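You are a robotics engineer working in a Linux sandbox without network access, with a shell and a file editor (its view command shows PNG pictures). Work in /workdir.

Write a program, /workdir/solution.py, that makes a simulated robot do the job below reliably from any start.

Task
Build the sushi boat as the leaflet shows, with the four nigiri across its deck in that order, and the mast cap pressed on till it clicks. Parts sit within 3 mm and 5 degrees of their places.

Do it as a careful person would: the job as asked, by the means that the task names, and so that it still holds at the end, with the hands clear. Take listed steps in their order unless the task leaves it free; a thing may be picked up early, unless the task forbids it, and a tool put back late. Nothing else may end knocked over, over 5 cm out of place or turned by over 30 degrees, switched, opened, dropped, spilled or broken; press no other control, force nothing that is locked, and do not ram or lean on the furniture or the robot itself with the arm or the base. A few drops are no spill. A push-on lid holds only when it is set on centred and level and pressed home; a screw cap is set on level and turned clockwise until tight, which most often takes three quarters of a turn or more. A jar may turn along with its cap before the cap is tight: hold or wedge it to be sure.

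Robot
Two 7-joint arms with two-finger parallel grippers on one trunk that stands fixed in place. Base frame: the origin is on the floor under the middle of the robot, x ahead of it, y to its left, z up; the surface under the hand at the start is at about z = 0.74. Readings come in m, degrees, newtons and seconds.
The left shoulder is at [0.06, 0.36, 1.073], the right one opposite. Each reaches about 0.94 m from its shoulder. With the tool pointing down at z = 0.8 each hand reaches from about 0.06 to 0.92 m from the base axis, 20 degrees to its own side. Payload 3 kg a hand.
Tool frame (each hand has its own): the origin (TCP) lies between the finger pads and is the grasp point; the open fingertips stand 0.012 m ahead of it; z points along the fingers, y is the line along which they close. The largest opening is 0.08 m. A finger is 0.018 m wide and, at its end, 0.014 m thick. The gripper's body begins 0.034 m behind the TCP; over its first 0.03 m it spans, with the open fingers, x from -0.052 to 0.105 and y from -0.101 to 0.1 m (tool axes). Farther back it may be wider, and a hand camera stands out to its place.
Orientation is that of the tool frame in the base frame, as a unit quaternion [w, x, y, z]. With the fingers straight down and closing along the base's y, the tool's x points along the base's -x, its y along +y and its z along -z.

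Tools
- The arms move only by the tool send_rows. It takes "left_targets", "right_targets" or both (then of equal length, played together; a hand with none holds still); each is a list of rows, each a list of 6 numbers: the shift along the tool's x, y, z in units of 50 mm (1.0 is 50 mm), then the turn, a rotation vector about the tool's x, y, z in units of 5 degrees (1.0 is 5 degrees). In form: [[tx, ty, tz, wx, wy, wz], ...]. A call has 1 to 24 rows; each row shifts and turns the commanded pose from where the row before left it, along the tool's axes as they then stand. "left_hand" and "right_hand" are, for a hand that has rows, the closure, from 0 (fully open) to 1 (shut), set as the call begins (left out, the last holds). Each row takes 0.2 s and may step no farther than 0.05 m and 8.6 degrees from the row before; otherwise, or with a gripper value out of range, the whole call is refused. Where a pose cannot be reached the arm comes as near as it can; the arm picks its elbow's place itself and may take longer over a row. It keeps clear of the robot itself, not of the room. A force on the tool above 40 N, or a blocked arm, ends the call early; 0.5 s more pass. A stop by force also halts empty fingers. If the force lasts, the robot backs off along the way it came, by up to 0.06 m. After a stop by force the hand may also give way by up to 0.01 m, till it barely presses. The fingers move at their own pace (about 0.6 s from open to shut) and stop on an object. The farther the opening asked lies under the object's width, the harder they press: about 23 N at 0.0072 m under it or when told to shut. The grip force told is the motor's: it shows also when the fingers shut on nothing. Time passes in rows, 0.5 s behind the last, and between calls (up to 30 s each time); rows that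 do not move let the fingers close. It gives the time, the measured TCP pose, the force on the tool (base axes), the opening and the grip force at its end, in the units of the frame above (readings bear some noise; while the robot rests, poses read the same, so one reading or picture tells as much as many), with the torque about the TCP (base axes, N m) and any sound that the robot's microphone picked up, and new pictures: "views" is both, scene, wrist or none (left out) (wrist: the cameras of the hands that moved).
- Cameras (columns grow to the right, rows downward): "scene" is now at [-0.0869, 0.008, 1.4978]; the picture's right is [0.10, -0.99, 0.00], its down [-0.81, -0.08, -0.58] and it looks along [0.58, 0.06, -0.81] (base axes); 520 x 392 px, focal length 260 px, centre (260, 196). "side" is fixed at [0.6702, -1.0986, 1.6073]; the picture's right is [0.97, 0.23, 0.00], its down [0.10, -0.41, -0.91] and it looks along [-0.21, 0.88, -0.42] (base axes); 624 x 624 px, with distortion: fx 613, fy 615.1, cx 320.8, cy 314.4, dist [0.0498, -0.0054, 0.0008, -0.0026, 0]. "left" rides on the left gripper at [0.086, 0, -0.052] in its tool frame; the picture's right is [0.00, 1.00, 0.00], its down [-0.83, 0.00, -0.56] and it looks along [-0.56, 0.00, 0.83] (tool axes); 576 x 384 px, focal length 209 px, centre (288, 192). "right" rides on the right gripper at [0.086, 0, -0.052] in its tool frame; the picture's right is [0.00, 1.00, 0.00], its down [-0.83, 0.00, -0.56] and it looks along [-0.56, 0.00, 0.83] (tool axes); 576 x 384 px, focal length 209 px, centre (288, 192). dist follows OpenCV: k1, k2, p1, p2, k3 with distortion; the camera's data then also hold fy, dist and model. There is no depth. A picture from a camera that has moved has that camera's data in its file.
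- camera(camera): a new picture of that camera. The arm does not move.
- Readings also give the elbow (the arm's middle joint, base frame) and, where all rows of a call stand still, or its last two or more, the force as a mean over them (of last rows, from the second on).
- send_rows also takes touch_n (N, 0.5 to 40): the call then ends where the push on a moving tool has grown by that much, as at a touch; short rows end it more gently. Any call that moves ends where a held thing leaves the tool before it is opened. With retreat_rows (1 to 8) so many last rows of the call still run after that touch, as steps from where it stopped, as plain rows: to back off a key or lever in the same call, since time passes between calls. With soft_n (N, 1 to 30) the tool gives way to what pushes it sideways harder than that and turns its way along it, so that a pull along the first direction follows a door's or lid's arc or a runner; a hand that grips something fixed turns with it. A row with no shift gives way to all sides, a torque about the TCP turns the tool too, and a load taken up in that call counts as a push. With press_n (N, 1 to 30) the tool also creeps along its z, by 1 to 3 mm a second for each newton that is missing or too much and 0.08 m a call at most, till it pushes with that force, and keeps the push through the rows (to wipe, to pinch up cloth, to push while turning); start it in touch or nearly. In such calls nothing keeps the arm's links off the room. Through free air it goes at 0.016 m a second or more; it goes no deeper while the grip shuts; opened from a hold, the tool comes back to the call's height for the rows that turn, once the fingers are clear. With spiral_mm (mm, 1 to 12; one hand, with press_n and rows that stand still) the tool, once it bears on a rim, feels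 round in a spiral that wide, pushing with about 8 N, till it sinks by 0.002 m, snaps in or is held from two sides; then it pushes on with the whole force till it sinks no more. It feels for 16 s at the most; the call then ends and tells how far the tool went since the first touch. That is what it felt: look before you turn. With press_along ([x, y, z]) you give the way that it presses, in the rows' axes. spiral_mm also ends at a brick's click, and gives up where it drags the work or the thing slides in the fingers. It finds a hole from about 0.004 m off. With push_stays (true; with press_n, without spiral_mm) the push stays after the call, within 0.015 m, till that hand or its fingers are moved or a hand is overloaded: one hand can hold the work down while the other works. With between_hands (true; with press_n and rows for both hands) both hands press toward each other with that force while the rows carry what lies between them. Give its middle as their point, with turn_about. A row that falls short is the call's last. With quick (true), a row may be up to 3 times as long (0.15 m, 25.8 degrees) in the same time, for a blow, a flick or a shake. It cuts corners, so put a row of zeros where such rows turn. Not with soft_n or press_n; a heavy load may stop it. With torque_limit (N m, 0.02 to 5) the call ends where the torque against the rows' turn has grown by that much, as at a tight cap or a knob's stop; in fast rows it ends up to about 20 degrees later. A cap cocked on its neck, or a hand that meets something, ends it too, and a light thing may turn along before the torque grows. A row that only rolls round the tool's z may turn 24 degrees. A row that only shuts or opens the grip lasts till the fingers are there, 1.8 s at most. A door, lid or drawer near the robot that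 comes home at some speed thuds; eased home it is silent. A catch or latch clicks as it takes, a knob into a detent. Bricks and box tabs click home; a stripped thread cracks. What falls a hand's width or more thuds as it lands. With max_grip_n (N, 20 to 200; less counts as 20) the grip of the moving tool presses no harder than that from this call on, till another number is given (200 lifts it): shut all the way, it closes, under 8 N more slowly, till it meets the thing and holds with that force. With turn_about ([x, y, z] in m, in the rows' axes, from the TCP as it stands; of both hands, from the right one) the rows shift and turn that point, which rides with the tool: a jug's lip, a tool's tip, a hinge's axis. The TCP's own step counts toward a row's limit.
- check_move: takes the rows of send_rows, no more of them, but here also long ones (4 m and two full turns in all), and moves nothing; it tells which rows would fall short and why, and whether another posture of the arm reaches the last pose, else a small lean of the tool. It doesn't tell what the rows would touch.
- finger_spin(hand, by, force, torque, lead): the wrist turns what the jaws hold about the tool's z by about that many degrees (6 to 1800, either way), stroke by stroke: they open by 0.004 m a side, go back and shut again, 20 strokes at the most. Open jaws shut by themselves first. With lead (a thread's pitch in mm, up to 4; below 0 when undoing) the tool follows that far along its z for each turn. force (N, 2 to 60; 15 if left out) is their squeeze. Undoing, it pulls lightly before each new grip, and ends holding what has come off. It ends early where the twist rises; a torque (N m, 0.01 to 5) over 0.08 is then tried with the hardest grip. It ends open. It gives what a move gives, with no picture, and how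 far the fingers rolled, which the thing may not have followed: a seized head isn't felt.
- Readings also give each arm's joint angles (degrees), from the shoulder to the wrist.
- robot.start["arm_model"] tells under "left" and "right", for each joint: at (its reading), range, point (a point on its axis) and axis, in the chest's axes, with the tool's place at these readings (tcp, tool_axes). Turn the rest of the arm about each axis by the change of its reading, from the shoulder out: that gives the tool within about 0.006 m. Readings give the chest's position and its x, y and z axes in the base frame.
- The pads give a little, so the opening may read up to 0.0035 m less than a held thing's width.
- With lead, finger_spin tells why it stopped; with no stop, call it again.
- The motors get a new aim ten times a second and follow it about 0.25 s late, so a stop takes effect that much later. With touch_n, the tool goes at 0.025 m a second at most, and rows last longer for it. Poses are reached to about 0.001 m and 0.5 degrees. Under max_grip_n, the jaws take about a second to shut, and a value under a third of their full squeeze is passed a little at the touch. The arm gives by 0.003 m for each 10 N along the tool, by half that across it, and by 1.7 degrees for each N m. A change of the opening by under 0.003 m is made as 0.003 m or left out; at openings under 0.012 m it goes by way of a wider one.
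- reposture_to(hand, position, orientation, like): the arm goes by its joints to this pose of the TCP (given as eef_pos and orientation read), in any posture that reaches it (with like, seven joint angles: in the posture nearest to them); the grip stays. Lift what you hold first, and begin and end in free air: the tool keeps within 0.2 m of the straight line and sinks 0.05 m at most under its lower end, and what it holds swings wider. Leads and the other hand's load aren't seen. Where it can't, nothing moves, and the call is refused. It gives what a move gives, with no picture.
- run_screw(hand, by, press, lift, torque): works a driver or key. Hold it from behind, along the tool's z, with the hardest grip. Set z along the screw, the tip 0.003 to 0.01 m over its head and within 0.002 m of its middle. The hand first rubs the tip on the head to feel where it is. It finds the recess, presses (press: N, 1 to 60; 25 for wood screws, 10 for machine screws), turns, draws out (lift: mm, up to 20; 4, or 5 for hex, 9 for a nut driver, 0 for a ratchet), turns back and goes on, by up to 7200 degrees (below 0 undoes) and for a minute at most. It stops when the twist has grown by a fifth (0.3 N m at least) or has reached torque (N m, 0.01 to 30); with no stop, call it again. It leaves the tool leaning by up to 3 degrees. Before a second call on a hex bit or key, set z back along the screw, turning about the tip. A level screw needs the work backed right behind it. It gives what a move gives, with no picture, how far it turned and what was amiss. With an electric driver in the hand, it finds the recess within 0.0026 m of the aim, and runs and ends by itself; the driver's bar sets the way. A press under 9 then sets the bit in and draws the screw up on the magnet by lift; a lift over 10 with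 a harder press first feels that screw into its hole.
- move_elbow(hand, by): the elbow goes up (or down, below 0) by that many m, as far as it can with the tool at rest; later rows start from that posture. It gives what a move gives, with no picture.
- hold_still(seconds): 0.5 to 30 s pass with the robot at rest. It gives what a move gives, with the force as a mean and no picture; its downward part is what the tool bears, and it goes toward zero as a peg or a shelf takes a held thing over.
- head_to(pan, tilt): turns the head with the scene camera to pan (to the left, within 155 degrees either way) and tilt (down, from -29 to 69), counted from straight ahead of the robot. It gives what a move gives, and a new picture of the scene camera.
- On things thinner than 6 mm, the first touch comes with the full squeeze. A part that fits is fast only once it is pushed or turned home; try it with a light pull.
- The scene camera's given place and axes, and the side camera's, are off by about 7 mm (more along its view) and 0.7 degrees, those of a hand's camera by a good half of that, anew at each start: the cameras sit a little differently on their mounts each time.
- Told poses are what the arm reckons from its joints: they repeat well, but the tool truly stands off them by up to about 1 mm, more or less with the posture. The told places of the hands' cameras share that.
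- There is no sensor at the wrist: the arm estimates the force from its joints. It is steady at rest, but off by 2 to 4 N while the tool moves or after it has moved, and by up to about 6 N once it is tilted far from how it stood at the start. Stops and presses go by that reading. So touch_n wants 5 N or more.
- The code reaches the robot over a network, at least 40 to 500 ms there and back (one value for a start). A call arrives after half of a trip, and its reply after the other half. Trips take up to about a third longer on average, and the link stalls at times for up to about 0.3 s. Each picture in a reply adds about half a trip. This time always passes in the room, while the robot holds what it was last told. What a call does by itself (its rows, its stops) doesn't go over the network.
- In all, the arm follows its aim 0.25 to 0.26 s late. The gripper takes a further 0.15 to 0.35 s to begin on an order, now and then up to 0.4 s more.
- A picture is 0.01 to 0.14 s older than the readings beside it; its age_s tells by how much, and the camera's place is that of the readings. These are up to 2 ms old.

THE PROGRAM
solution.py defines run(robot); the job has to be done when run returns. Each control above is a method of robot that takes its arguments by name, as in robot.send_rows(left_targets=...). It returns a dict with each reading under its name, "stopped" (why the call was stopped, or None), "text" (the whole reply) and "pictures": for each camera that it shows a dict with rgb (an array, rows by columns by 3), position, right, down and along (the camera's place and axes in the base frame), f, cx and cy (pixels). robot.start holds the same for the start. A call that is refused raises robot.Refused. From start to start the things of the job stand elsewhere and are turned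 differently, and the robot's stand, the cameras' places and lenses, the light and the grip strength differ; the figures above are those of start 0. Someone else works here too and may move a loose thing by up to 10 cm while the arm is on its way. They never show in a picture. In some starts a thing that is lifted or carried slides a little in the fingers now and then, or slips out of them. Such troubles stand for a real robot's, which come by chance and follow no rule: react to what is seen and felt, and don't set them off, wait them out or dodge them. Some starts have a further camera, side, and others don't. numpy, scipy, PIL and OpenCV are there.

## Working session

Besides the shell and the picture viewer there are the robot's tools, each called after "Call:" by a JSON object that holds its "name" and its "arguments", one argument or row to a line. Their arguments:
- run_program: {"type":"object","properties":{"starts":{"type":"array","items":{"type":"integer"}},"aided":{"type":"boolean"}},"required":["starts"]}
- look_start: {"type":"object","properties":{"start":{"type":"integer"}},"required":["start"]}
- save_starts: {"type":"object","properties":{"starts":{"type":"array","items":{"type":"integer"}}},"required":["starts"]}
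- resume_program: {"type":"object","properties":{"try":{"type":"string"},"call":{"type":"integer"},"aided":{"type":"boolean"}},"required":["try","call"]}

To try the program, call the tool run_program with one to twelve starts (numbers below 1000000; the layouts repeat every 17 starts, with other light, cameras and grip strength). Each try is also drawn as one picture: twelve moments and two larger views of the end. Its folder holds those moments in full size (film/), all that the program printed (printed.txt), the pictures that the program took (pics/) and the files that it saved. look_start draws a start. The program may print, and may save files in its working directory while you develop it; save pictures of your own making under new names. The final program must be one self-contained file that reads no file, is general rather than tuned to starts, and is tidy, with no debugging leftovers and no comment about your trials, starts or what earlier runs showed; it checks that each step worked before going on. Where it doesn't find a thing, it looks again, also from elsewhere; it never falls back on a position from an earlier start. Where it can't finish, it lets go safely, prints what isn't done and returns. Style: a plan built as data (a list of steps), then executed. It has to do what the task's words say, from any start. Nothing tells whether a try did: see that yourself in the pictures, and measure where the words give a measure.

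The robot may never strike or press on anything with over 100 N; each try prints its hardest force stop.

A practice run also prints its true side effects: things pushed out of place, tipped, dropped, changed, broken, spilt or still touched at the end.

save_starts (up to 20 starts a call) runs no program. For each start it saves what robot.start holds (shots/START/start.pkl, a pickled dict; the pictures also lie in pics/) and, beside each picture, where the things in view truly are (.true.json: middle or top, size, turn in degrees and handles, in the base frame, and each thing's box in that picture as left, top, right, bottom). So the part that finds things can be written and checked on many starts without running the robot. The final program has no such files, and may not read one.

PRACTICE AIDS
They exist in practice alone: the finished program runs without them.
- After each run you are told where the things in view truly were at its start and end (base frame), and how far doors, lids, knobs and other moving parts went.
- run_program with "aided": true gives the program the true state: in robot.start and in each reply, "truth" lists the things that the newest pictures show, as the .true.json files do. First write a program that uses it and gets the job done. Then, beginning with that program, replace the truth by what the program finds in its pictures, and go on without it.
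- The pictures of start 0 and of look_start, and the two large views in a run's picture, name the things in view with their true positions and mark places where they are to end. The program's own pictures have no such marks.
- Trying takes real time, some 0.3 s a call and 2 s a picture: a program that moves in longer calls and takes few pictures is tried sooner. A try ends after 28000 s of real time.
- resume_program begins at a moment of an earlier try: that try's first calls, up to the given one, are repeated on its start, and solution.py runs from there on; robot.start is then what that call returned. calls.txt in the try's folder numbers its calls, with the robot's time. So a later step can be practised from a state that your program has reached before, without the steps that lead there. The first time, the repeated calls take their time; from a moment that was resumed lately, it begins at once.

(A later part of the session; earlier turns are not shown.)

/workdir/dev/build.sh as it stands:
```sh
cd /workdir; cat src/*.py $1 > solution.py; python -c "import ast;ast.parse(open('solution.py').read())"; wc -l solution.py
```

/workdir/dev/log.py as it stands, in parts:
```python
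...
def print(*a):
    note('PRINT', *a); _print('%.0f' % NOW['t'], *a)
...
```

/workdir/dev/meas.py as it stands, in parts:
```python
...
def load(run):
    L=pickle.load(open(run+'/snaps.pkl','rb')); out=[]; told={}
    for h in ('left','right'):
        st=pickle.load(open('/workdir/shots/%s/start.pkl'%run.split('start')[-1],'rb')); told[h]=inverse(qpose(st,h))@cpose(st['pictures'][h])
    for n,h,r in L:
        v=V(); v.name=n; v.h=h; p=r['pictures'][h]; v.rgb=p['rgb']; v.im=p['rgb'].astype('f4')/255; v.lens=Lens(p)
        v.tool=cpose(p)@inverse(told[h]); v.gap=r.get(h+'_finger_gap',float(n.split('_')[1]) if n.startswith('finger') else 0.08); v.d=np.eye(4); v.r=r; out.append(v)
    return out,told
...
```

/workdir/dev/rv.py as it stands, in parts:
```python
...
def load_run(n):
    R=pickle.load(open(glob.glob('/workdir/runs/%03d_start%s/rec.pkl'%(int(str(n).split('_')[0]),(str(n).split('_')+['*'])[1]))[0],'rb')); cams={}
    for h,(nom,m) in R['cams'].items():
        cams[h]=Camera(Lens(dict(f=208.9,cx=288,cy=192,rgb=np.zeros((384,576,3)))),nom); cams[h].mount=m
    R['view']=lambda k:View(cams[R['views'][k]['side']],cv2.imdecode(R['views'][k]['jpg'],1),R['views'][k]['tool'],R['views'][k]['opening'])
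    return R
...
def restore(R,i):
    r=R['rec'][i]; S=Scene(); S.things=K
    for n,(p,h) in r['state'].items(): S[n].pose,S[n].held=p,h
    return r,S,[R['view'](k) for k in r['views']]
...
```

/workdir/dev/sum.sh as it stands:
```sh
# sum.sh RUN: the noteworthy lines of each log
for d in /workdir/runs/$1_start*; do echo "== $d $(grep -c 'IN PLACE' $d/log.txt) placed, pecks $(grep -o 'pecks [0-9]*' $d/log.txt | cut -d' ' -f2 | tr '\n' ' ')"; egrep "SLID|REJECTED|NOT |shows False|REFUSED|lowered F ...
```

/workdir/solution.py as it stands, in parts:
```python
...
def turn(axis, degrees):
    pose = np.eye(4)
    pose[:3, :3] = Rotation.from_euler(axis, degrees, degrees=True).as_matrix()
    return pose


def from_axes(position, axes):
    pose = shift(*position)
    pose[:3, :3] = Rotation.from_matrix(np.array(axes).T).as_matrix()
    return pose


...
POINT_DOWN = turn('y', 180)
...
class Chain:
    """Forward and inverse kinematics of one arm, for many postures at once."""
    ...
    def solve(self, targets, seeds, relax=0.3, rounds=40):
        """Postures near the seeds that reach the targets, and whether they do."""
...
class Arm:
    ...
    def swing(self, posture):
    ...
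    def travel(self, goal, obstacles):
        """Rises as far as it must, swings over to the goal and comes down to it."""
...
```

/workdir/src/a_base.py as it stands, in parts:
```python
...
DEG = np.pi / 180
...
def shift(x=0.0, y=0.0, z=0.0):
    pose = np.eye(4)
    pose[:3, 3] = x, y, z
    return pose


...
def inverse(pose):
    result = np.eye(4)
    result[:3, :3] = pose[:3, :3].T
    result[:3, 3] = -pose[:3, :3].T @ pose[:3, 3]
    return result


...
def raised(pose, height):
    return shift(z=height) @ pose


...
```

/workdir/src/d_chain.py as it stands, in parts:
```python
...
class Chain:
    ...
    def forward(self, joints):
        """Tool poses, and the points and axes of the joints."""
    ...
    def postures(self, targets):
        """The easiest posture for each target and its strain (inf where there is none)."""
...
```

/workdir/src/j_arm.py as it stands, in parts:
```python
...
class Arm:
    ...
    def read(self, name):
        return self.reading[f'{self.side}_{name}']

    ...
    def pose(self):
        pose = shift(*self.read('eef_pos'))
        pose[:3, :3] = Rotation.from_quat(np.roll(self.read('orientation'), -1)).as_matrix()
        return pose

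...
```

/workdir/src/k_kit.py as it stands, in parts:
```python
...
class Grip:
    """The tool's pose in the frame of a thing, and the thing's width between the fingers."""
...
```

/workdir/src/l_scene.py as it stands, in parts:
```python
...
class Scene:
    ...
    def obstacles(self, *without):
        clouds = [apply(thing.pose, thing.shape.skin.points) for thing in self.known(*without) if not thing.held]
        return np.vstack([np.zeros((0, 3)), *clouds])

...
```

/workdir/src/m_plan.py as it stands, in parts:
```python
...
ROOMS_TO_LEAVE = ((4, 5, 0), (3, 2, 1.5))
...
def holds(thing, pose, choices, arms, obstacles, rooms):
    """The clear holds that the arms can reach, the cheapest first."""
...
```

```bash
cd /workdir && cat /tmp/all8.txt | cut -c1-120; grep -n "APPROACH cap" -A22 runs/030_start38/log.txt | cut -c1-170 | head -50; echo ----; awk '$1>590 && $1<680' runs/030_start46/log.txt | cut -c1-170 | head -30; echo; awk '$1>255 && $1<290' runs/030_start43/log.txt | cut -c1-170
```

```text
 0 st 0.82/0.11 cams 0.2/0.03 0.3/0.04 36s
 1 st 0.82/0.17 cams 0.4/0.04 0.3/0.03 41s
 2 st 0.83/0.14 cams 0.2/0.03 0.7/0.09 200s
 3 st 0.79/0.19 cap 1/5  cams 0.4/0.01 0.4/0.04 43s
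 4 st 0.70/0.17 cams 0.9/0.11 1.2/0.16 46s
 5 st 0.80/0.09 leaf 7/0  cap 0/6  cams 0.2/0.03 0.3/0.05 57s
 6 st 0.83/0.10 cams 0.5/0.08 0.4/0.05 58s
 7 st 0.83/0.14 leaf 5/0  cap 2/7  cams 0.5/0.06 1.0/0.14 48s
 8 st 0.78/0.14 cams 0.2/0.02 0.3/0.05 71s
 9 st 0.78/0.07 mast 1/4  cap 0/5  cams 0.3/0.03 0.2/0.02 52s
10 st 0.77/0.11 cams 0.4/0.05 0.6/0.07 59s
11 st 0.86/0.09 leaf 3/0  cap 2/19! cams 0.3/0.02 0.2/0.03 55s
12 st 0.82/0.11 leaf 8/0  cams 0.3/0.04 0.2/0.04 44s
13 st 0.78/0.12 cams 0.3/0.05 0.3/0.03 41s
14 st 0.87/0.22 cams 0.4/0.02 0.5/0.08 43s
15 st 0.84/0.21 cap 1/5  cams 0.6/0.06 0.4/0.05 196s
16 st 0.73/0.08 leaf 7/0  cams 0.5/0.02 0.7/0.07 47s
17 st 0.84/0.09 cams 0.4/0.04 0.2/0.02 52s
21 st 0.76/0.09 leaf 3/0  cams 0.2/0.03 0.3/0.03 55s
22 st 0.81/0.20 cams 0.4/0.06 1.1/0.13 62s
23 st 0.80/0.11 omel 3/1  cams 0.3/0.04 0.1/0.01 44s
25 st 0.72/0.07 cams 0.4/0.02 0.9/0.10 59s
27 st 0.79/0.18 cams 0.3/0.04 0.2/0.02 51s
29 st 0.76/0.12 leaf 6/0  cams 0.4/0.03 0.4/0.02 62s
30 st 0.81/0.10 cams 0.4/0.05 0.2/0.02 54s
292:1141.2 APPROACH cap right cost1.2 w18 open30 lean5 [5.5 0.0 14.0] call 697
293-1159.4  #143 spot cap 3 views ratio0.97 sup0.47 moved2 err[-0.2 -0.0 0.1] yaw1.2 tilt85/85
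294-1159.4   shows True v198 0.41 col0.250
295-1159.4 GRASP cap
296-1167.7   shows True v199 0.41 col0.227
297-1175.5  #144 cap held 0.39 err[-0.3 0.5 0.3] yaw-6.3 tilt85/85
298-1175.5   gap17.5 force19.4 in hand [0.4 -0.3 -0.1 0.0 -0.0 0.0]
299-1175.5 INSERT cap call 715
300-1179.0 REFUSED reposture_to it found no way there; nothing moved
301-1180.5 REFUSED reposture_to it found no way there; nothing moved
302-1182.2 REFUSED reposture_to it found no way there; nothing moved
303-1184.0 PRINT Setback: found no free way
304-1184.0 RECOVER
305-1184.0 INSERT cap call 722
306-1184.0 REFUSED reposture_to it found no way there; nothing moved
307-1186.2 REFUSED reposture_to it found no way there; nothing moved
308-1187.8 REFUSED reposture_to it found no way there; nothing moved
309-1189.4 PRINT Setback: found no free way
310-1189.4 RECOVER
311-1189.4 INSERT cap call 728
312-1189.4 REFUSED reposture_to it found no way there; nothing moved
313-1191.5 REFUSED reposture_to it found no way there; nothing moved
314-1193.3 REFUSED reposture_to it found no way there; nothing moved
----
 603.1 REFUSED reposture_to it found no way there; nothing moved
 604.5 REFUSED reposture_to it found no way there; nothing moved
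 606.1 REFUSED reposture_to it found no way there; nothing moved
 607.6 PRINT Setback: found no free way
 607.6 RECOVER
 607.6 APPROACH omelette right cost6.9 w60 open72 lean16 [-0.9 0.0 21.2] call 346
 611.5 REFUSED reposture_to it found no way there; nothing moved
 613.1 REFUSED reposture_to it found no way there; nothing moved
 614.7 REFUSED reposture_to it found no way there; nothing moved
 616.0 PRINT Setback: found no free way
 616.0 RECOVER
 616.0 APPROACH omelette right cost7.0 w60 open72 lean20 [-0.0 0.0 21.3] call 353
 621.9 REFUSED reposture_to it found no way there; nothing moved
 623.4 REFUSED reposture_to it found no way there; nothing moved
 624.9 REFUSED reposture_to it found no way there; nothing moved
 626.4 PRINT Setback: found no free way
 626.4 RECOVER
 626.4 APPROACH omelette right cost4.5 w27 open45 lean20 [0.0 0.0 21.0] call 361
 630.3 REFUSED reposture_to it found no way there; nothing moved
 631.9 REFUSED reposture_to it found no way there; nothing moved
 633.2 REFUSED reposture_to it found no way there; nothing moved
 634.5 PRINT Setback: found no free way
 634.5 RECOVER
 634.5 APPROACH omelette right cost4.4 w27 open45 lean13 [0.0 0.0 21.0] call 368
 647.9  #80 spot omelette 3 views ratio1.05 sup0.79 moved1 err[-0.7 0.4 0.4] yaw0.5 tilt21/20
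 647.9   shows True v107 0.65 col0.172
 647.9 GRASP omelette
 656.0   shows True v108 0.69 col0.167
 662.7   squeezed 26.3/2.1
 666.3  #81 omelette held 0.93 err[-0.5 1.1 -0.0] yaw0.6 tilt21/21

 266.2  #36 spot other railing 3 views ratio0.48 sup0.84 moved2 err[-1.6 -1.0 -1.1] yaw0.1 tilt0/0
 266.2   shows True v46 0.60 col0.012
 266.2 GRASP other railing
 271.6 PRINT Setback: the arm fell short
 271.6 RECOVER
 273.8 APPROACH other railing left cost4.5 w12 open30 lean15 [0.0 0.0 22.0] call 139
 289.8  #37 spot other railing 3 views ratio1.10 sup0.92 moved1 err[-1.2 -0.4 -0.2] yaw0.1 tilt0/0
 289.8   shows True v49 1.00 col0.139
 289.8 GRASP other railing
```

```bash
cd /workdir && bash dev/sum.sh 030 130 12; cat dev/rv.py
```

```text
== /workdir/runs/030_start36 13 placed, pecks 1 1 1 1 1 1 1 1 1 1 1 1 1 
 746.7  #84 omelette held 0.07 err[-0.1 0.1 3.5] SLID 0.93 [-2.3 -0.1 3.9 0.1 1.7 0.1] err[0.0 -0.1 -1.0]
== /workdir/runs/030_start37 13 placed, pecks 1 1 1 1 1 1 1 1 1 1 1 1 
== /workdir/runs/030_start38 11 placed, pecks 1 1 1 1 1 1 1 1 1 1 1 1 1 
 519.8  #75 tuna held 0.23 err[-0.9 -0.5 -0.4] SLID 0.60 [-0.0 0.1 -0.3 0.5 1.8 0.1] err[-0.9 -0.4 -0.1]
 719.1 TRUTH prawn nigiri moved [-70.0 -4.0 0.0]
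 719.1   shows False v127 0.18 col-0.172
 806.7  #96 prawn held 0.37 err[-0.1 -0.2 -0.5] SLID 0.79 [0.8 -0.3 -0.7 1.1 0.8 0.1] err[-0.1 0.3 0.6]
1179.0 REFUSED reposture_to it found no way there; nothing moved
1180.5 REFUSED reposture_to it found no way there; nothing moved
1182.2 REFUSED reposture_to it found no way there; nothing moved
1184.0 REFUSED reposture_to it found no way there; nothing moved
1186.2 REFUSED reposture_to it found no way there; nothing moved
1187.8 REFUSED reposture_to it found no way there; nothing moved
1189.4 REFUSED reposture_to it found no way there; nothing moved
1191.5 REFUSED reposture_to it found no way there; nothing moved
== /workdir/runs/030_start43 13 placed, pecks 1 1 1 1 1 1 1 1 1 1 1 1 1 1 
 144.3  #18 deck held 0.27 err[-0.3 0.2 8.3] SLID 0.83 [0.1 -0.2 5.4 -1.4 0.6 0.2] err[0.3 0.0 0.4]
 320.6  #39 other railing held 0.68 err[-0.4 0.1 0.8] SLID 0.97 [-1.1 -0.1 4.3 -0.1 0.2 0.0] err[-0.5 0.2 -3.6]
 642.4  #82 omelette held 0.25 err[0.3 1.6 4.0] SLID 0.99 [0.2 0.0 4.0 -0.0 0.1 -0.0] err[0.3 1.4 0.1]
1130.5   lowered False pecks 1 at [-0.2 0.3 17.7 -0.1 0.2 0.0]
== /workdir/runs/030_start45 13 placed, pecks 1 1 1 1 1 1 1 1 1 1 1 1 
 437.2  #60 roof held 0.12 err[-0.6 0.3 2.6] SLID 0.78 [0.1 -0.2 2.5 -0.2 -0.3 -0.1] err[-0.4 0.6 0.2]
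 786.2 TRUTH mast cap moved [-2.0 -2.0 0.0]
== /workdir/runs/030_start46 13 placed, pecks 1 1 1 1 1 1 1 1 1 1 1 1 1 1 
 157.9  #22 deck held 0.18 err[0.0 0.3 4.3] SLID 0.85 [0.1 -0.1 3.9 0.6 -0.8 -0.0] err[-0.0 0.5 -0.6]
 218.5  #29 railing held 0.57 err[-0.3 0.3 0.6] SLID 0.92 [-0.3 0.0 2.0 -0.1 -0.8 0.0] err[-0.3 -0.1 -1.5]
 255.5 REFUSED reposture_to it found no way there; nothing moved
 460.2  #66 roof held 0.15 err[0.0 -0.1 2.4] SLID 0.77 [-0.0 0.1 2.9 -0.2 -0.0 -0.1] err[-0.0 -0.2 -0.5]
 603.1 REFUSED reposture_to it found no way there; nothing moved
 604.5 REFUSED reposture_to it found no way there; nothing moved
 606.1 REFUSED reposture_to it found no way there; nothing moved
 611.5 REFUSED reposture_to it found no way there; nothing moved
 613.1 REFUSED reposture_to it found no way there; nothing moved
 614.7 REFUSED reposture_to it found no way there; nothing moved
 621.9 REFUSED reposture_to it found no way there; nothing moved
 623.4 REFUSED reposture_to it found no way there; nothing moved
"""show recorded fits: rv.py RUN rec... ; draws the result on the views"""
exec(open('/workdir/dev/lib.py').read()); DBG=[]
def load_run(n):
    R=pickle.load(open(glob.glob('/workdir/runs/%03d_start%s/rec.pkl'%(int(str(n).split('_')[0]),(str(n).split('_')+['*'])[1]))[0],'rb')); cams={}
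    for h,(nom,m) in R['cams'].items():
        cams[h]=Camera(Lens(dict(f=208.9,cx=288,cy=192,rgb=np.zeros((384,576,3)))),nom); cams[h].mount=m
    R['view']=lambda k:View(cams[R['views'][k]['side']],cv2.imdecode(R['views'][k]['jpg'],1),R['views'][k]['tool'],R['views'][k]['opening'])
    return R
K=make_things()
def restore(R,i):
    r=R['rec'][i]; S=Scene(); S.things=K
    for n,(p,h) in r['state'].items(): S[n].pose,S[n].held=p,h
    return r,S,[R['view'](k) for k in r['views']]
if __name__=='__main__':
    R=load_run(sys.argv[1]); ims=[]
    for a in sys.argv[2:]:
        if a[0]=='v':
            im=np.ascontiguousarray(R['view'](int(a[1:])).rgb[::-1,::-1,::-1]); ims.append(cv2.resize(im,None,fx=1.35,fy=1.35)); continue
        r,S,V=restore(R,int(a.rstrip('+'))); t=S[r['name']]
        if r['result'][0] is not None: t.pose=r['result'][0]
        for v in (V if a[-1]=='+' else V[-1:]):
            im=draw([v],[t] if t.pose is not None else [],None,1,1.35,S.known()); cv2.putText(im,a+' '+t.name,(30,20),0,.6,(0,255,255),2); ims.append(im)
    while len(ims)%2: ims.append(ims[0]*0)
    cv2.imwrite('/workdir/v/d.png',np.vstack([np.hstack(ims[i:i+2]) for i in range(0,len(ims),2)]))
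```

```bash
cd /workdir && cat src/d_chain.py; grep -n "" runs/030_start38/calls.txt | sed -n 714,724p | cut -c1-330; grep -n "" runs/030_start46/calls.txt | sed -n 338,372p | cut -c1-300 | grep -i repos | head -12
```

```text
# ---------------------------------------------------------------- kinematics

class Chain:
    """Forward and inverse kinematics of one arm, for many postures at once."""

    def __init__(self, model, chest):
        self.zero = np.array(model['at']) * DEG
        self.low, self.high = np.array(model['range']).T * DEG
        self.points = apply(chest, model['point'])
        self.axes = unit(np.array(model['axis']) @ chest[:3, :3].T)
        self.tool = chest @ from_axes(model['tcp'], model['tool_axes'])
        self.cross = np.array([np.cross(np.eye(3), axis) for axis in self.axes])

    def forward(self, joints):
        """Tool poses, and the points and axes of the joints."""
        angles = np.atleast_2d(joints) - self.zero
        count = len(angles)
        frame = np.tile(np.eye(4), (count, 1, 1))
        step = frame.copy()
        points, axes = np.empty((count, 7, 3)), np.empty((count, 7, 3))
        sines, versines = np.sin(angles), 1 - np.cos(angles)
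        for j, (point, axis, cross) in enumerate(zip(self.points, self.axes, self.cross)):
            points[:, j] = frame[:, :3, :3] @ point + frame[:, :3, 3]
            axes[:, j] = frame[:, :3, :3] @ axis
            step[:, :3, :3] = (np.eye(3) + sines[:, j, None, None] * cross
                               + versines[:, j, None, None] * (cross @ cross))
            step[:, :3, 3] = point - step[:, :3, :3] @ point
            frame = frame @ step
        return frame @ self.tool, points, axes

    def solve(self, targets, seeds, relax=0.3, rounds=40):
        """Postures near the seeds that reach the targets, and whether they do."""
        joints = np.array(seeds, float)
        for i in range(rounds + 1):
            tools, points, axes = self.forward(joints)
            twist = Rotation.from_matrix(targets[:, :3, :3] @ tools[:, :3, :3].transpose(0, 2, 1))
            error = np.c_[targets[:, :3, 3] - tools[:, :3, 3], 0.3 * twist.as_rotvec()]
            if i == rounds:
                break
            levers = np.cross(axes, tools[:, None, :3, 3] - points)
            jacobian = np.concatenate([levers, 0.3 * axes], axis=2).transpose(0, 2, 1)
            wish = -relax * self.strain_slope(joints) * (i < rounds - 10)
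            error = error - (jacobian @ wish[..., None])[..., 0]
            square = jacobian @ jacobian.transpose(0, 2, 1) + 2e-4 * np.eye(6)
            step = wish + (jacobian.transpose(0, 2, 1) @ np.linalg.solve(square, error[..., None]))[..., 0]
            step /= np.maximum(1, np.abs(step).max(axis=1, keepdims=True) / 0.35)
            joints = np.clip(joints + step, self.low + 4 * DEG, self.high - 4 * DEG)
        return joints, np.linalg.norm(error, axis=1) < 0.5 * MM

    def excess(self, joints):
        """How far each joint is inside the last part of its range (signed)."""
        margin = np.array([30, 20, 30, 25, 30, 25, 30]) * DEG
        low = self.low + margin + np.array([0, 0, 0, 20, 0, 20, 0]) * DEG
        return joints - np.clip(joints, low, self.high - margin)

    def strain_slope(self, joints):
        slope = self.excess(joints)
        slope[:, 2] += 0.4 * joints[:, 2]
        return slope

    def strain(self, joints):
        """A cost that is low with the elbow up and all joints well inside their ranges."""
        return 6 * (self.excess(joints) ** 2).sum(axis=1) + 0.4 * joints[:, 2] ** 2 + 0.1 * joints[:, 4] ** 2

    def postures(self, targets):
        """The easiest posture for each target and its strain (inf where there is none)."""
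        targets = np.array(targets)
        reach = targets[:, :3, 3] - self.points[0]
        bearing = np.arctan2(reach[:, 1], reach[:, 0]) * self.axes[0, 2]
        postures, strains = np.zeros((len(targets), 7)), np.full(len(targets), np.inf)
        for twist in (0, -1, 1):
            index = np.flatnonzero(strains > 4)
            if len(index):
                seeds = np.tile(np.array([-40 * twist, 20, 40 * twist, 115, 70 * twist, 50, 0]) * DEG, (3, len(index), 1))
                seeds[..., 0] += bearing[index]
                seeds[..., 6] = np.array([[-150], [-45], [60]]) * DEG
                joints, reached = self.solve(np.tile(targets[index], (3, 1, 1)), seeds.reshape(-1, 7))
                for k, posture, strain in zip(np.tile(index, 3)[reached], joints[reached], self.strain(joints[reached])):
                    if strain < strains[k]:
                        postures[k], strains[k] = posture, strain
        return postures, strains
714:714 1174.7 s send_rows
715:715 1175.5 s send_rows
716:716 1179.0 s send_rows
717:717 1180.5 s send_rows
718:718 1182.2 s send_rows
719:719 1184.0 s send_rows
720:720 1186.2 s send_rows
721:721 1187.8 s send_rows
722:722 1189.4 s send_rows
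723:723 1191.5 s send_rows
724:724 1193.3 s send_rows
338:338 601.5 s reposture_to
339:339 603.1 s reposture_to
348:348 621.9 s reposture_to
357:357 640.7 s reposture_to
```

```bash
cd /workdir && export OMP_NUM_THREADS=1 OPENBLAS_NUM_THREADS=1 && cat > dev/r1.py <<'EOF'
exec(open('/workdir/dev/rv.py').read().split("if __name__")[0])
R=load_run('030_38'); r,S,V=restore(R,144)
class Rb: pass
rb=Rb(); rb.start=dict(R['start']); D=pickle.load(open('/workdir/data/s0.pkl','rb')); rb.start['pictures']=D['start']['pictures']
arm=Arm(rb,'right'); print(arm.chain.low/DEG,arm.chain.high/DEG)
tool=V[0].tool; print(tool)
p,_=arm.chain.postures([tool]); print(p/DEG)
cap=S['cap']; goal=S['sail'].pose@shift(z=.093)
f=holds(cap,goal,[Grip(inverse(cap.pose),0.019)],[arm],S.obstacles(),ROOMS_TO_LEAVE)
for h in f[:2]:
    t=raised(h.tool,.033); q,s=arm.chain.postures([t]); print(t,q/DEG,s,h.cost)
    legs=arm.legs(p[0],q[0]); print(np.array(legs)/DEG)
    T,P,_=arm.chain.forward(np.linspace(p[0],q[0],7)); print(T[:,:3,3]); print(P[:,3]); print(P[:,4])
EOF
python dev/r1.py
```

```text
[-164.  -99. -164.    6. -164.  -33. -209.] [164.  99. 164. 174. 164. 179. 119.]
[[ 1.    0.01  0.09  0.46]
 [ 0.01 -1.   -0.   -0.41]
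 [ 0.09  0.   -1.    0.78]
 [ 0.    0.    0.    1.  ]]
[[ -22.99   17.83    8.89  155.03  -31.8     2.99 -163.64]]
[[ 0.    0.62 -0.78  0.64]
 [ 0.    0.78  0.62 -0.03]
 [ 1.   -0.   -0.    1.  ]
 [ 0.    0.    0.    1.  ]] [[ 10.19  65.53   3.46  49.07  68.2  124.61  59.78]] [0.15] 2.6093932544437273
[[ -8.55  13.22  13.6  141.17  -1.69  35.71 -98.64]
 [ -1.88  20.44  10.82 119.4   23.02  64.84 -44.42]
 [ 10.19  65.53   3.46  49.07  68.2  124.61  59.78]]
[[ 0.46 -0.41  0.78]
 [ 0.52 -0.43  0.76]
 [ 0.57 -0.39  0.76]
 [ 0.62 -0.31  0.78]
 [ 0.65 -0.2   0.83]
 [ 0.66 -0.1   0.9 ]
 [ 0.64 -0.03  1.  ]]
[[ 0.23 -0.42  1.35]
 [ 0.26 -0.41  1.32]
 [ 0.3  -0.4   1.29]
 [ 0.33 -0.38  1.25]
 [ 0.35 -0.36  1.22]
 [ 0.37 -0.33  1.17]
 [ 0.38 -0.3   1.13]]
[[ 0.36 -0.43  0.98]
 [ 0.46 -0.43  0.98]
 [ 0.55 -0.41  0.99]
 [ 0.63 -0.37  1.  ]
 [ 0.69 -0.33  1.01]
 [ 0.73 -0.27  1.03]
 [ 0.75 -0.22  1.04]]
[[ 0.   -0.62  0.78  0.63]
 [ 0.   -0.78 -0.62 -0.02]
 [ 1.    0.    0.    1.  ]
 [ 0.    0.    0.    1.  ]] [[ 53.63  32.63  -5.64 105.4  -90.05  85.86 -42.06]] [0.25] 2.667679861032243
[[  -2.5    11.73   10.57  144.29  -36.36   31.66 -139.14]
 [  18.66   14.87    8.06  129.6   -48.68   55.62 -109.86]
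 [  38.09   22.66    2.83  115.91  -66.66   74.22  -77.49]
 [  53.63   32.63   -5.64  105.4   -90.05   85.86  -42.06]]
[[ 0.46 -0.41  0.78]
 [ 0.48 -0.36  0.77]
 [ 0.51 -0.33  0.78]
 [ 0.55 -0.28  0.8 ]
 [ 0.6  -0.22  0.85]
 [ 0.63 -0.13  0.91]
 [ 0.63 -0.02  1.  ]]
[[ 0.23 -0.42  1.35]
 [ 0.25 -0.38  1.34]
 [ 0.26 -0.35  1.33]
 [ 0.26 -0.3   1.32]
 [ 0.25 -0.26  1.31]
 [ 0.24 -0.21  1.3 ]
 [ 0.21 -0.17  1.29]]
[[ 0.36 -0.43  0.98]
 [ 0.41 -0.38  0.99]
 [ 0.46 -0.31  1.  ]
 [ 0.48 -0.23  1.01]
 [ 0.49 -0.14  1.02]
 [ 0.47 -0.04  1.04]
 [ 0.43  0.06  1.07]]
```

```bash
cd /workdir && cat > dev/probe1.py <<'EOF'


def run(robot):
    import pickle
    arms=[Arm(robot,s) for s in ('left','right')]
    none=np.zeros((0,3)); out=[]
    for a in arms: a.travel(a.home,none)
    arm=arms[1]; rng=np.random.default_rng(0)
    def sw(q):
        j=arm.joints
        try:
            arm.swing(q); ok=True
        except robot.Refused as e:
            ok=False; print('refused',np.round(j/DEG),np.round(q/DEG),np.round(arm.pose[:3,3],2),str(e)[:60])
        except Setback as e:
            ok=None; print('setback',e)
        out.append((j,q,ok,arm.joints)); return ok
    q0=np.array([-22.99,17.83,8.89,155.03,-31.8,2.99,-163.64])*DEG
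    T0=arm.chain.forward(q0)[0][0]
    for z in (1.0,1.1):
        T=raised(T0,z-T0[2,3]); q=arm.chain.solve(T[None],[q0],relax=0,rounds=30)[0][0]
        print('to',np.round(q/DEG),sw(q))
        for g in ([10.19,65.53,3.46,49.07,68.2,124.61,59.78],[53.63,32.63,-5.64,105.4,-90.05,85.86,-42.06]):
            ls=arm.legs(arm.joints,np.array(g)*DEG)
            print([sw(l) for l in ls]); sw(q)
    for k in range(160):
        T=shift(rng.uniform(.28,.72),rng.uniform(-.55,.1),rng.uniform(.99,1.15))@turn('z',rng.uniform(0,360))@turn('y',rng.choice([0,0,15,30,60,90])*rng.choice([-1,1]))@POINT_DOWN
        q,s=arm.chain.postures([T])
        if not np.isfinite(s[0]): continue
        for l in arm.legs(arm.joints,q[0]):
            if not sw(l): break
    pickle.dump(out,open('probe.pkl','wb'))
    print(len(out),sum(o[2] is False for o in out))
EOF
bash dev/build.sh dev/probe1.py; sed -i 's/^        DBG.append.*$/        pass/' solution.py
```

```text
1951 solution.py
```

Call:
{"name": "run_program", "arguments": {
  "starts": [0],
  "aided": true
}}

```text
start 0: the program ran to its end; ended at 780 s after 232 calls; force stops 0; side effects: none; picture: runs/031_start0/film.png
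truly, at the start (base frame, m): boat hull middle [0.5, 0.017, 0.782], turned -89.0 degrees; bamboo deck middle [0.332, -0.029, 0.754], turned 92.0 degrees; boat cabin middle [0.508, 0.307, 0.763], turned -22.0 degrees; cabin roof middle [0.614, 0.463, 0.756], turned -170.0 degrees; boat railing middle [0.362, -0.233, 0.752], turned 115.0 degrees; boat railing middle [0.353, -0.342, 0.752], turned -180.0 degrees; boat mast middle [0.475, -0.335, 0.834], turned -90.0 degrees; boat sail middle [0.56, -0.297, 0.809], turned -90.0 degrees; tuna nigiri middle [0.271, 0.404, 0.753], turned -174.0 degrees; omelette nigiri middle [0.36, 0.448, 0.759], turned -171.0 degrees; prawn nigiri middle [0.584, 0.318, 0.753], turned -128.0 degrees; mackerel nigiri middle [0.528, 0.384, 0.753], turned -113.0 degrees; mast cap middle [0.613, -0.232, 0.749], turned 76.0 degrees; sushi slate middle [0.354, 0.309, 0.746], turned -90.0 degrees; sushi boat leaflet middle [0.786, 0.045, 0.873], turned -100.0 degrees
truly, at the end (base frame, m): boat hull middle [0.5, 0.017, 0.782], turned -89.0 degrees; bamboo deck middle [0.332, -0.029, 0.754], turned 92.0 degrees; boat cabin middle [0.508, 0.307, 0.763], turned -22.0 degrees; cabin roof middle [0.614, 0.463, 0.756], turned -170.0 degrees; boat railing middle [0.362, -0.233, 0.752], turned 115.0 degrees; boat railing middle [0.353, -0.342, 0.752], turned -180.0 degrees; boat mast middle [0.475, -0.335, 0.834], turned -90.0 degrees; boat sail middle [0.56, -0.297, 0.809], turned -90.0 degrees; tuna nigiri middle [0.271, 0.404, 0.753], turned -174.0 degrees; omelette nigiri middle [0.36, 0.448, 0.759], turned -171.0 degrees; prawn nigiri middle [0.584, 0.318, 0.753], turned -128.0 degrees; mackerel nigiri middle [0.528, 0.384, 0.753], turned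 -113.0 degrees; mast cap middle [0.613, -0.232, 0.749], turned 76.0 degrees; sushi slate middle [0.354, 0.309, 0.746], turned -90.0 degrees
to [ -39.  -26.   33.  154.   21.   45. -203.] True
setback stopped (right hand): the arm was blocked (hand on something outside); the commanded pose is now the measured one
[None]
[True, True]
to [ -38.  -34.   28.  145.   18.   63. -203.] True
setback stopped (right hand): the arm was blocked; the commanded pose is now the measured one
[None]
[True, True]
refused [-31. -42.  74. 138.  -3.  37.  98.] [-38. -84.  76. 127.  20.  76.  73.] [ 0.47 -0.04  1.09] it found no way there; nothing moved
228 1
```

```bash
cd /workdir && cat > dev/probe2.py <<'EOF'


def run(robot):
    r=robot.start
    for k in ('left_joint angles','right_joint angles','right_eef_pos','right_orientation','left_eef_pos','right_elbow'): print(k,r[k])
    R=Rotation.from_quat(np.roll(r['right_orientation'],-1))
    def t(name,pos,rot,like=None):
        try:
            rep=robot.reposture_to(hand='right',position=list(map(float,pos)),orientation=np.roll(rot.as_quat(),1).tolist(),**({'like':like} if like else {}))
            print(name,'OK',rep['right_joint angles'],rep['stopped']); return True
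        except robot.Refused as e:
            print(name,'refused',e)
    G=Rotation.from_matrix([[0,.62,-.78],[0,.78,.62],[1,0,0]]); G2=Rotation.from_matrix([[0,-.62,.78],[0,-.78,-.62],[1,0,0]])
    p=np.array(r['right_eef_pos'])
    t('a',[.64,-.03,1.05],G,[10.19,65.53,3.46,49.07,68.2,124.61,59.78]) or t('b',[.64,-.03,1.05],G) or t('c',[.63,-.02,1.05],G2,[53.63,32.63,-5.64,105.4,-90.05,85.86,-42.06]) or t('d',p+[.1,0,.05],R,r['right_joint angles']) or t('e',p+[0,0,.02],R,r['right_joint angles'])
EOF
bash dev/build.sh dev/probe2.py; sed -i 's/^        DBG.append.*$/        pass/' solution.py
```

```text
1933 solution.py
```

Call:
{"name": "resume_program", "arguments": {
  "try": "030_start38",
  "call": 716
}}

```text
start 38: the program ran to its end; ended at 1185 s after 3 calls; force stops 0; side effects: sb finial is still touched; picture: runs/032_start38/film.png
truly, at the start (base frame, m): boat hull middle [0.636, 0.089, 0.782], turned -93.0 degrees; bamboo deck middle [0.434, 0.07, 0.754], turned -83.0 degrees; boat cabin middle [0.557, 0.577, 0.763], turned -139.0 degrees; cabin roof middle [0.601, 0.37, 0.756], turned -103.0 degrees; boat railing middle [0.5, -0.167, 0.752], turned 100.0 degrees; boat railing middle [0.44, -0.234, 0.752], turned 96.0 degrees; boat mast middle [0.575, -0.285, 0.834], turned -90.0 degrees; boat sail middle [0.66, -0.247, 0.809], turned -90.0 degrees; tuna nigiri middle [0.677, 0.496, 0.753], turned -172.0 degrees; omelette nigiri middle [0.706, 0.379, 0.753], turned 63.0 degrees; prawn nigiri middle [0.465, 0.206, 0.753], turned -100.0 degrees; mackerel nigiri middle [0.458, 0.335, 0.765], turned -6.0 degrees; mast cap middle [0.459, -0.407, 0.749], turned -180.0 degrees; sushi slate middle [0.462, 0.351, 0.746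], turned -85.0 degrees; sushi boat leaflet middle [0.906, 0.128, 0.873], turned -88.0 degrees
truly, at the end (base frame, m): boat hull middle [0.636, 0.089, 0.782], turned -93.0 degrees; bamboo deck middle [0.638, 0.135, 0.794], turned -92.0 degrees; boat cabin middle [0.645, 0.283, 0.815], turned 177.0 degrees; cabin roof middle [0.645, 0.283, 0.846], turned -3.0 degrees; boat railing middle [0.577, 0.137, 0.804], turned 87.0 degrees; boat railing middle [0.7, 0.133, 0.804], turned 87.0 degrees; boat mast middle [0.63, -0.025, 0.87], turned -93.0 degrees; boat sail middle [0.63, -0.025, 0.903], turned -94.0 degrees; tuna nigiri middle [0.641, 0.203, 0.805], turned 87.0 degrees; omelette nigiri middle [0.639, 0.156, 0.805], turned -93.0 degrees; prawn nigiri middle [0.638, 0.112, 0.805], turned -93.0 degrees; mackerel nigiri middle [0.635, 0.067, 0.805], turned -93.0 degrees; mast cap middle [0.634, -0.023, 1.05], turned 142.0 degrees; sushi slate middle [0.462, 0.351, 0.746], turned -85.0 degrees; sushi boat leaflet middle [0.906, 0.128, 0.873], turned -88.0 degrees
left_joint angles [-23.5, -36.5, -0.2, 151.8, -0.1, 64.6, -23.7]
right_joint angles [-26.6, -26.6, 19.8, 151.8, 12.5, 49.3, -197.1]
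right_eef_pos [0.4589, -0.4066, 1.0301]
right_orientation [0.0, 0.999, 0.007, 0.041]
left_eef_pos [0.3799, 0.5003, 1.0798]
right_elbow [0.0081, -0.3029, 1.3901]
a refused it found no way there; nothing moved
b refused it found no way there; nothing moved
c OK [52.7, 28.1, -4.7, 105.1, -90.3, 86.3, -46.9] None
```

```bash
cd /workdir && cat > dev/probe2.py <<'EOF'


def run(robot):
    import pickle
    r=robot.start
    R=Rotation.from_quat(np.roll(r['right_orientation'],-1))
    chain=Chain(MODEL,from_axes(r['chest position'],r['chest axes']))
    def t(name,q):
        T=chain.forward(q)[0][0]
        try:
            rep=robot.reposture_to(hand='right',position=T[:3,3].tolist(),orientation=np.roll(Rotation.from_matrix(T[:3,:3]).as_quat(),1).tolist(),like=(q/DEG).tolist())
            print(name,'OK',np.round(T[:3,3],2),np.round(q/DEG),rep['right_joint angles'],rep['stopped']); return True
        except robot.Refused as e:
            print(name,'refused',np.round(T[:3,3],2),np.round(q/DEG))
    q0=np.array(r['right_joint angles'])*DEG; q1=np.array([10.19,65.53,3.46,49.07,68.2,124.61,59.78])*DEG
    q1=chain.solve(raised(chain.forward(q1)[0][0],0.05)[None],[q1],relax=0)[0][0]
    for f in (1,.9,.8,.7,.6,.5,.4,.3,.2):
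        if t(f,q0+(q1-q0)*f): break
    for g in np.arange(f+.1,1.01,.1): t(round(g,1),q0+(q1-q0)*g)
EOF
python - <<'EOF'
import pickle
R=pickle.load(open('/workdir/runs/030_start38/rec.pkl','rb'))
open('/workdir/dev/probe2.py','a').write('MODEL=%r\n'%(R['start']['arm_model']['right'],))
EOF
bash dev/build.sh dev/probe2.py; sed -i 's/^        DBG.append.*$/        pass/' solution.py
```

```text
1938 solution.py
```

Call:
{"name": "resume_program", "arguments": {
  "try": "030_start38",
  "call": 716
}}

```text
start 38: the program ran to its end; ended at 1189 s after 3 calls; force stops 0; side effects: sb finial is still touched; picture: runs/033_start38/film.png
truly, at the start (base frame, m): boat hull middle [0.636, 0.089, 0.782], turned -93.0 degrees; bamboo deck middle [0.434, 0.07, 0.754], turned -83.0 degrees; boat cabin middle [0.557, 0.577, 0.763], turned -139.0 degrees; cabin roof middle [0.601, 0.37, 0.756], turned -103.0 degrees; boat railing middle [0.5, -0.167, 0.752], turned 100.0 degrees; boat railing middle [0.44, -0.234, 0.752], turned 96.0 degrees; boat mast middle [0.575, -0.285, 0.834], turned -90.0 degrees; boat sail middle [0.66, -0.247, 0.809], turned -90.0 degrees; tuna nigiri middle [0.677, 0.496, 0.753], turned -172.0 degrees; omelette nigiri middle [0.706, 0.379, 0.753], turned 63.0 degrees; prawn nigiri middle [0.465, 0.206, 0.753], turned -100.0 degrees; mackerel nigiri middle [0.458, 0.335, 0.765], turned -6.0 degrees; mast cap middle [0.459, -0.407, 0.749], turned -180.0 degrees; sushi slate middle [0.462, 0.351, 0.746], turned -85.0 degrees; sushi boat leaflet middle [0.906, 0.128, 0.873], turned -88.0 degrees
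truly, at the end (base frame, m): boat hull middle [0.636, 0.089, 0.782], turned -93.0 degrees; bamboo deck middle [0.638, 0.135, 0.794], turned -92.0 degrees; boat cabin middle [0.645, 0.283, 0.815], turned 177.0 degrees; cabin roof middle [0.645, 0.283, 0.846], turned -3.0 degrees; boat railing middle [0.577, 0.137, 0.804], turned 87.0 degrees; boat railing middle [0.7, 0.133, 0.804], turned 87.0 degrees; boat mast middle [0.63, -0.025, 0.87], turned -93.0 degrees; boat sail middle [0.63, -0.025, 0.903], turned -94.0 degrees; tuna nigiri middle [0.641, 0.203, 0.805], turned 87.0 degrees; omelette nigiri middle [0.639, 0.156, 0.805], turned -93.0 degrees; prawn nigiri middle [0.638, 0.112, 0.805], turned -93.0 degrees; mackerel nigiri middle [0.635, 0.067, 0.805], turned -93.0 degrees; mast cap middle [0.631, -0.025, 1.05], turned -38.0 degrees; sushi slate middle [0.462, 0.351, 0.746], turned -85.0 degrees; sushi boat leaflet middle [0.906, 0.128, 0.873], turned -88.0 degrees
1 refused [ 0.64 -0.03  1.05] [ 10.  61.   4.  51.  70. 125.  63.]
0.9 OK [ 0.65 -0.05  1.06] [  6.  52.   6.  61.  64. 118.  37.] [4.8, 52.8, 8.2, 60.0, 62.4, 117.4, 37.9] None
1.0 OK [ 0.64 -0.03  1.05] [ 10.  61.   4.  51.  70. 125.  63.] [8.8, 61.2, 6.2, 50.5, 68.3, 124.9, 63.5] None
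```

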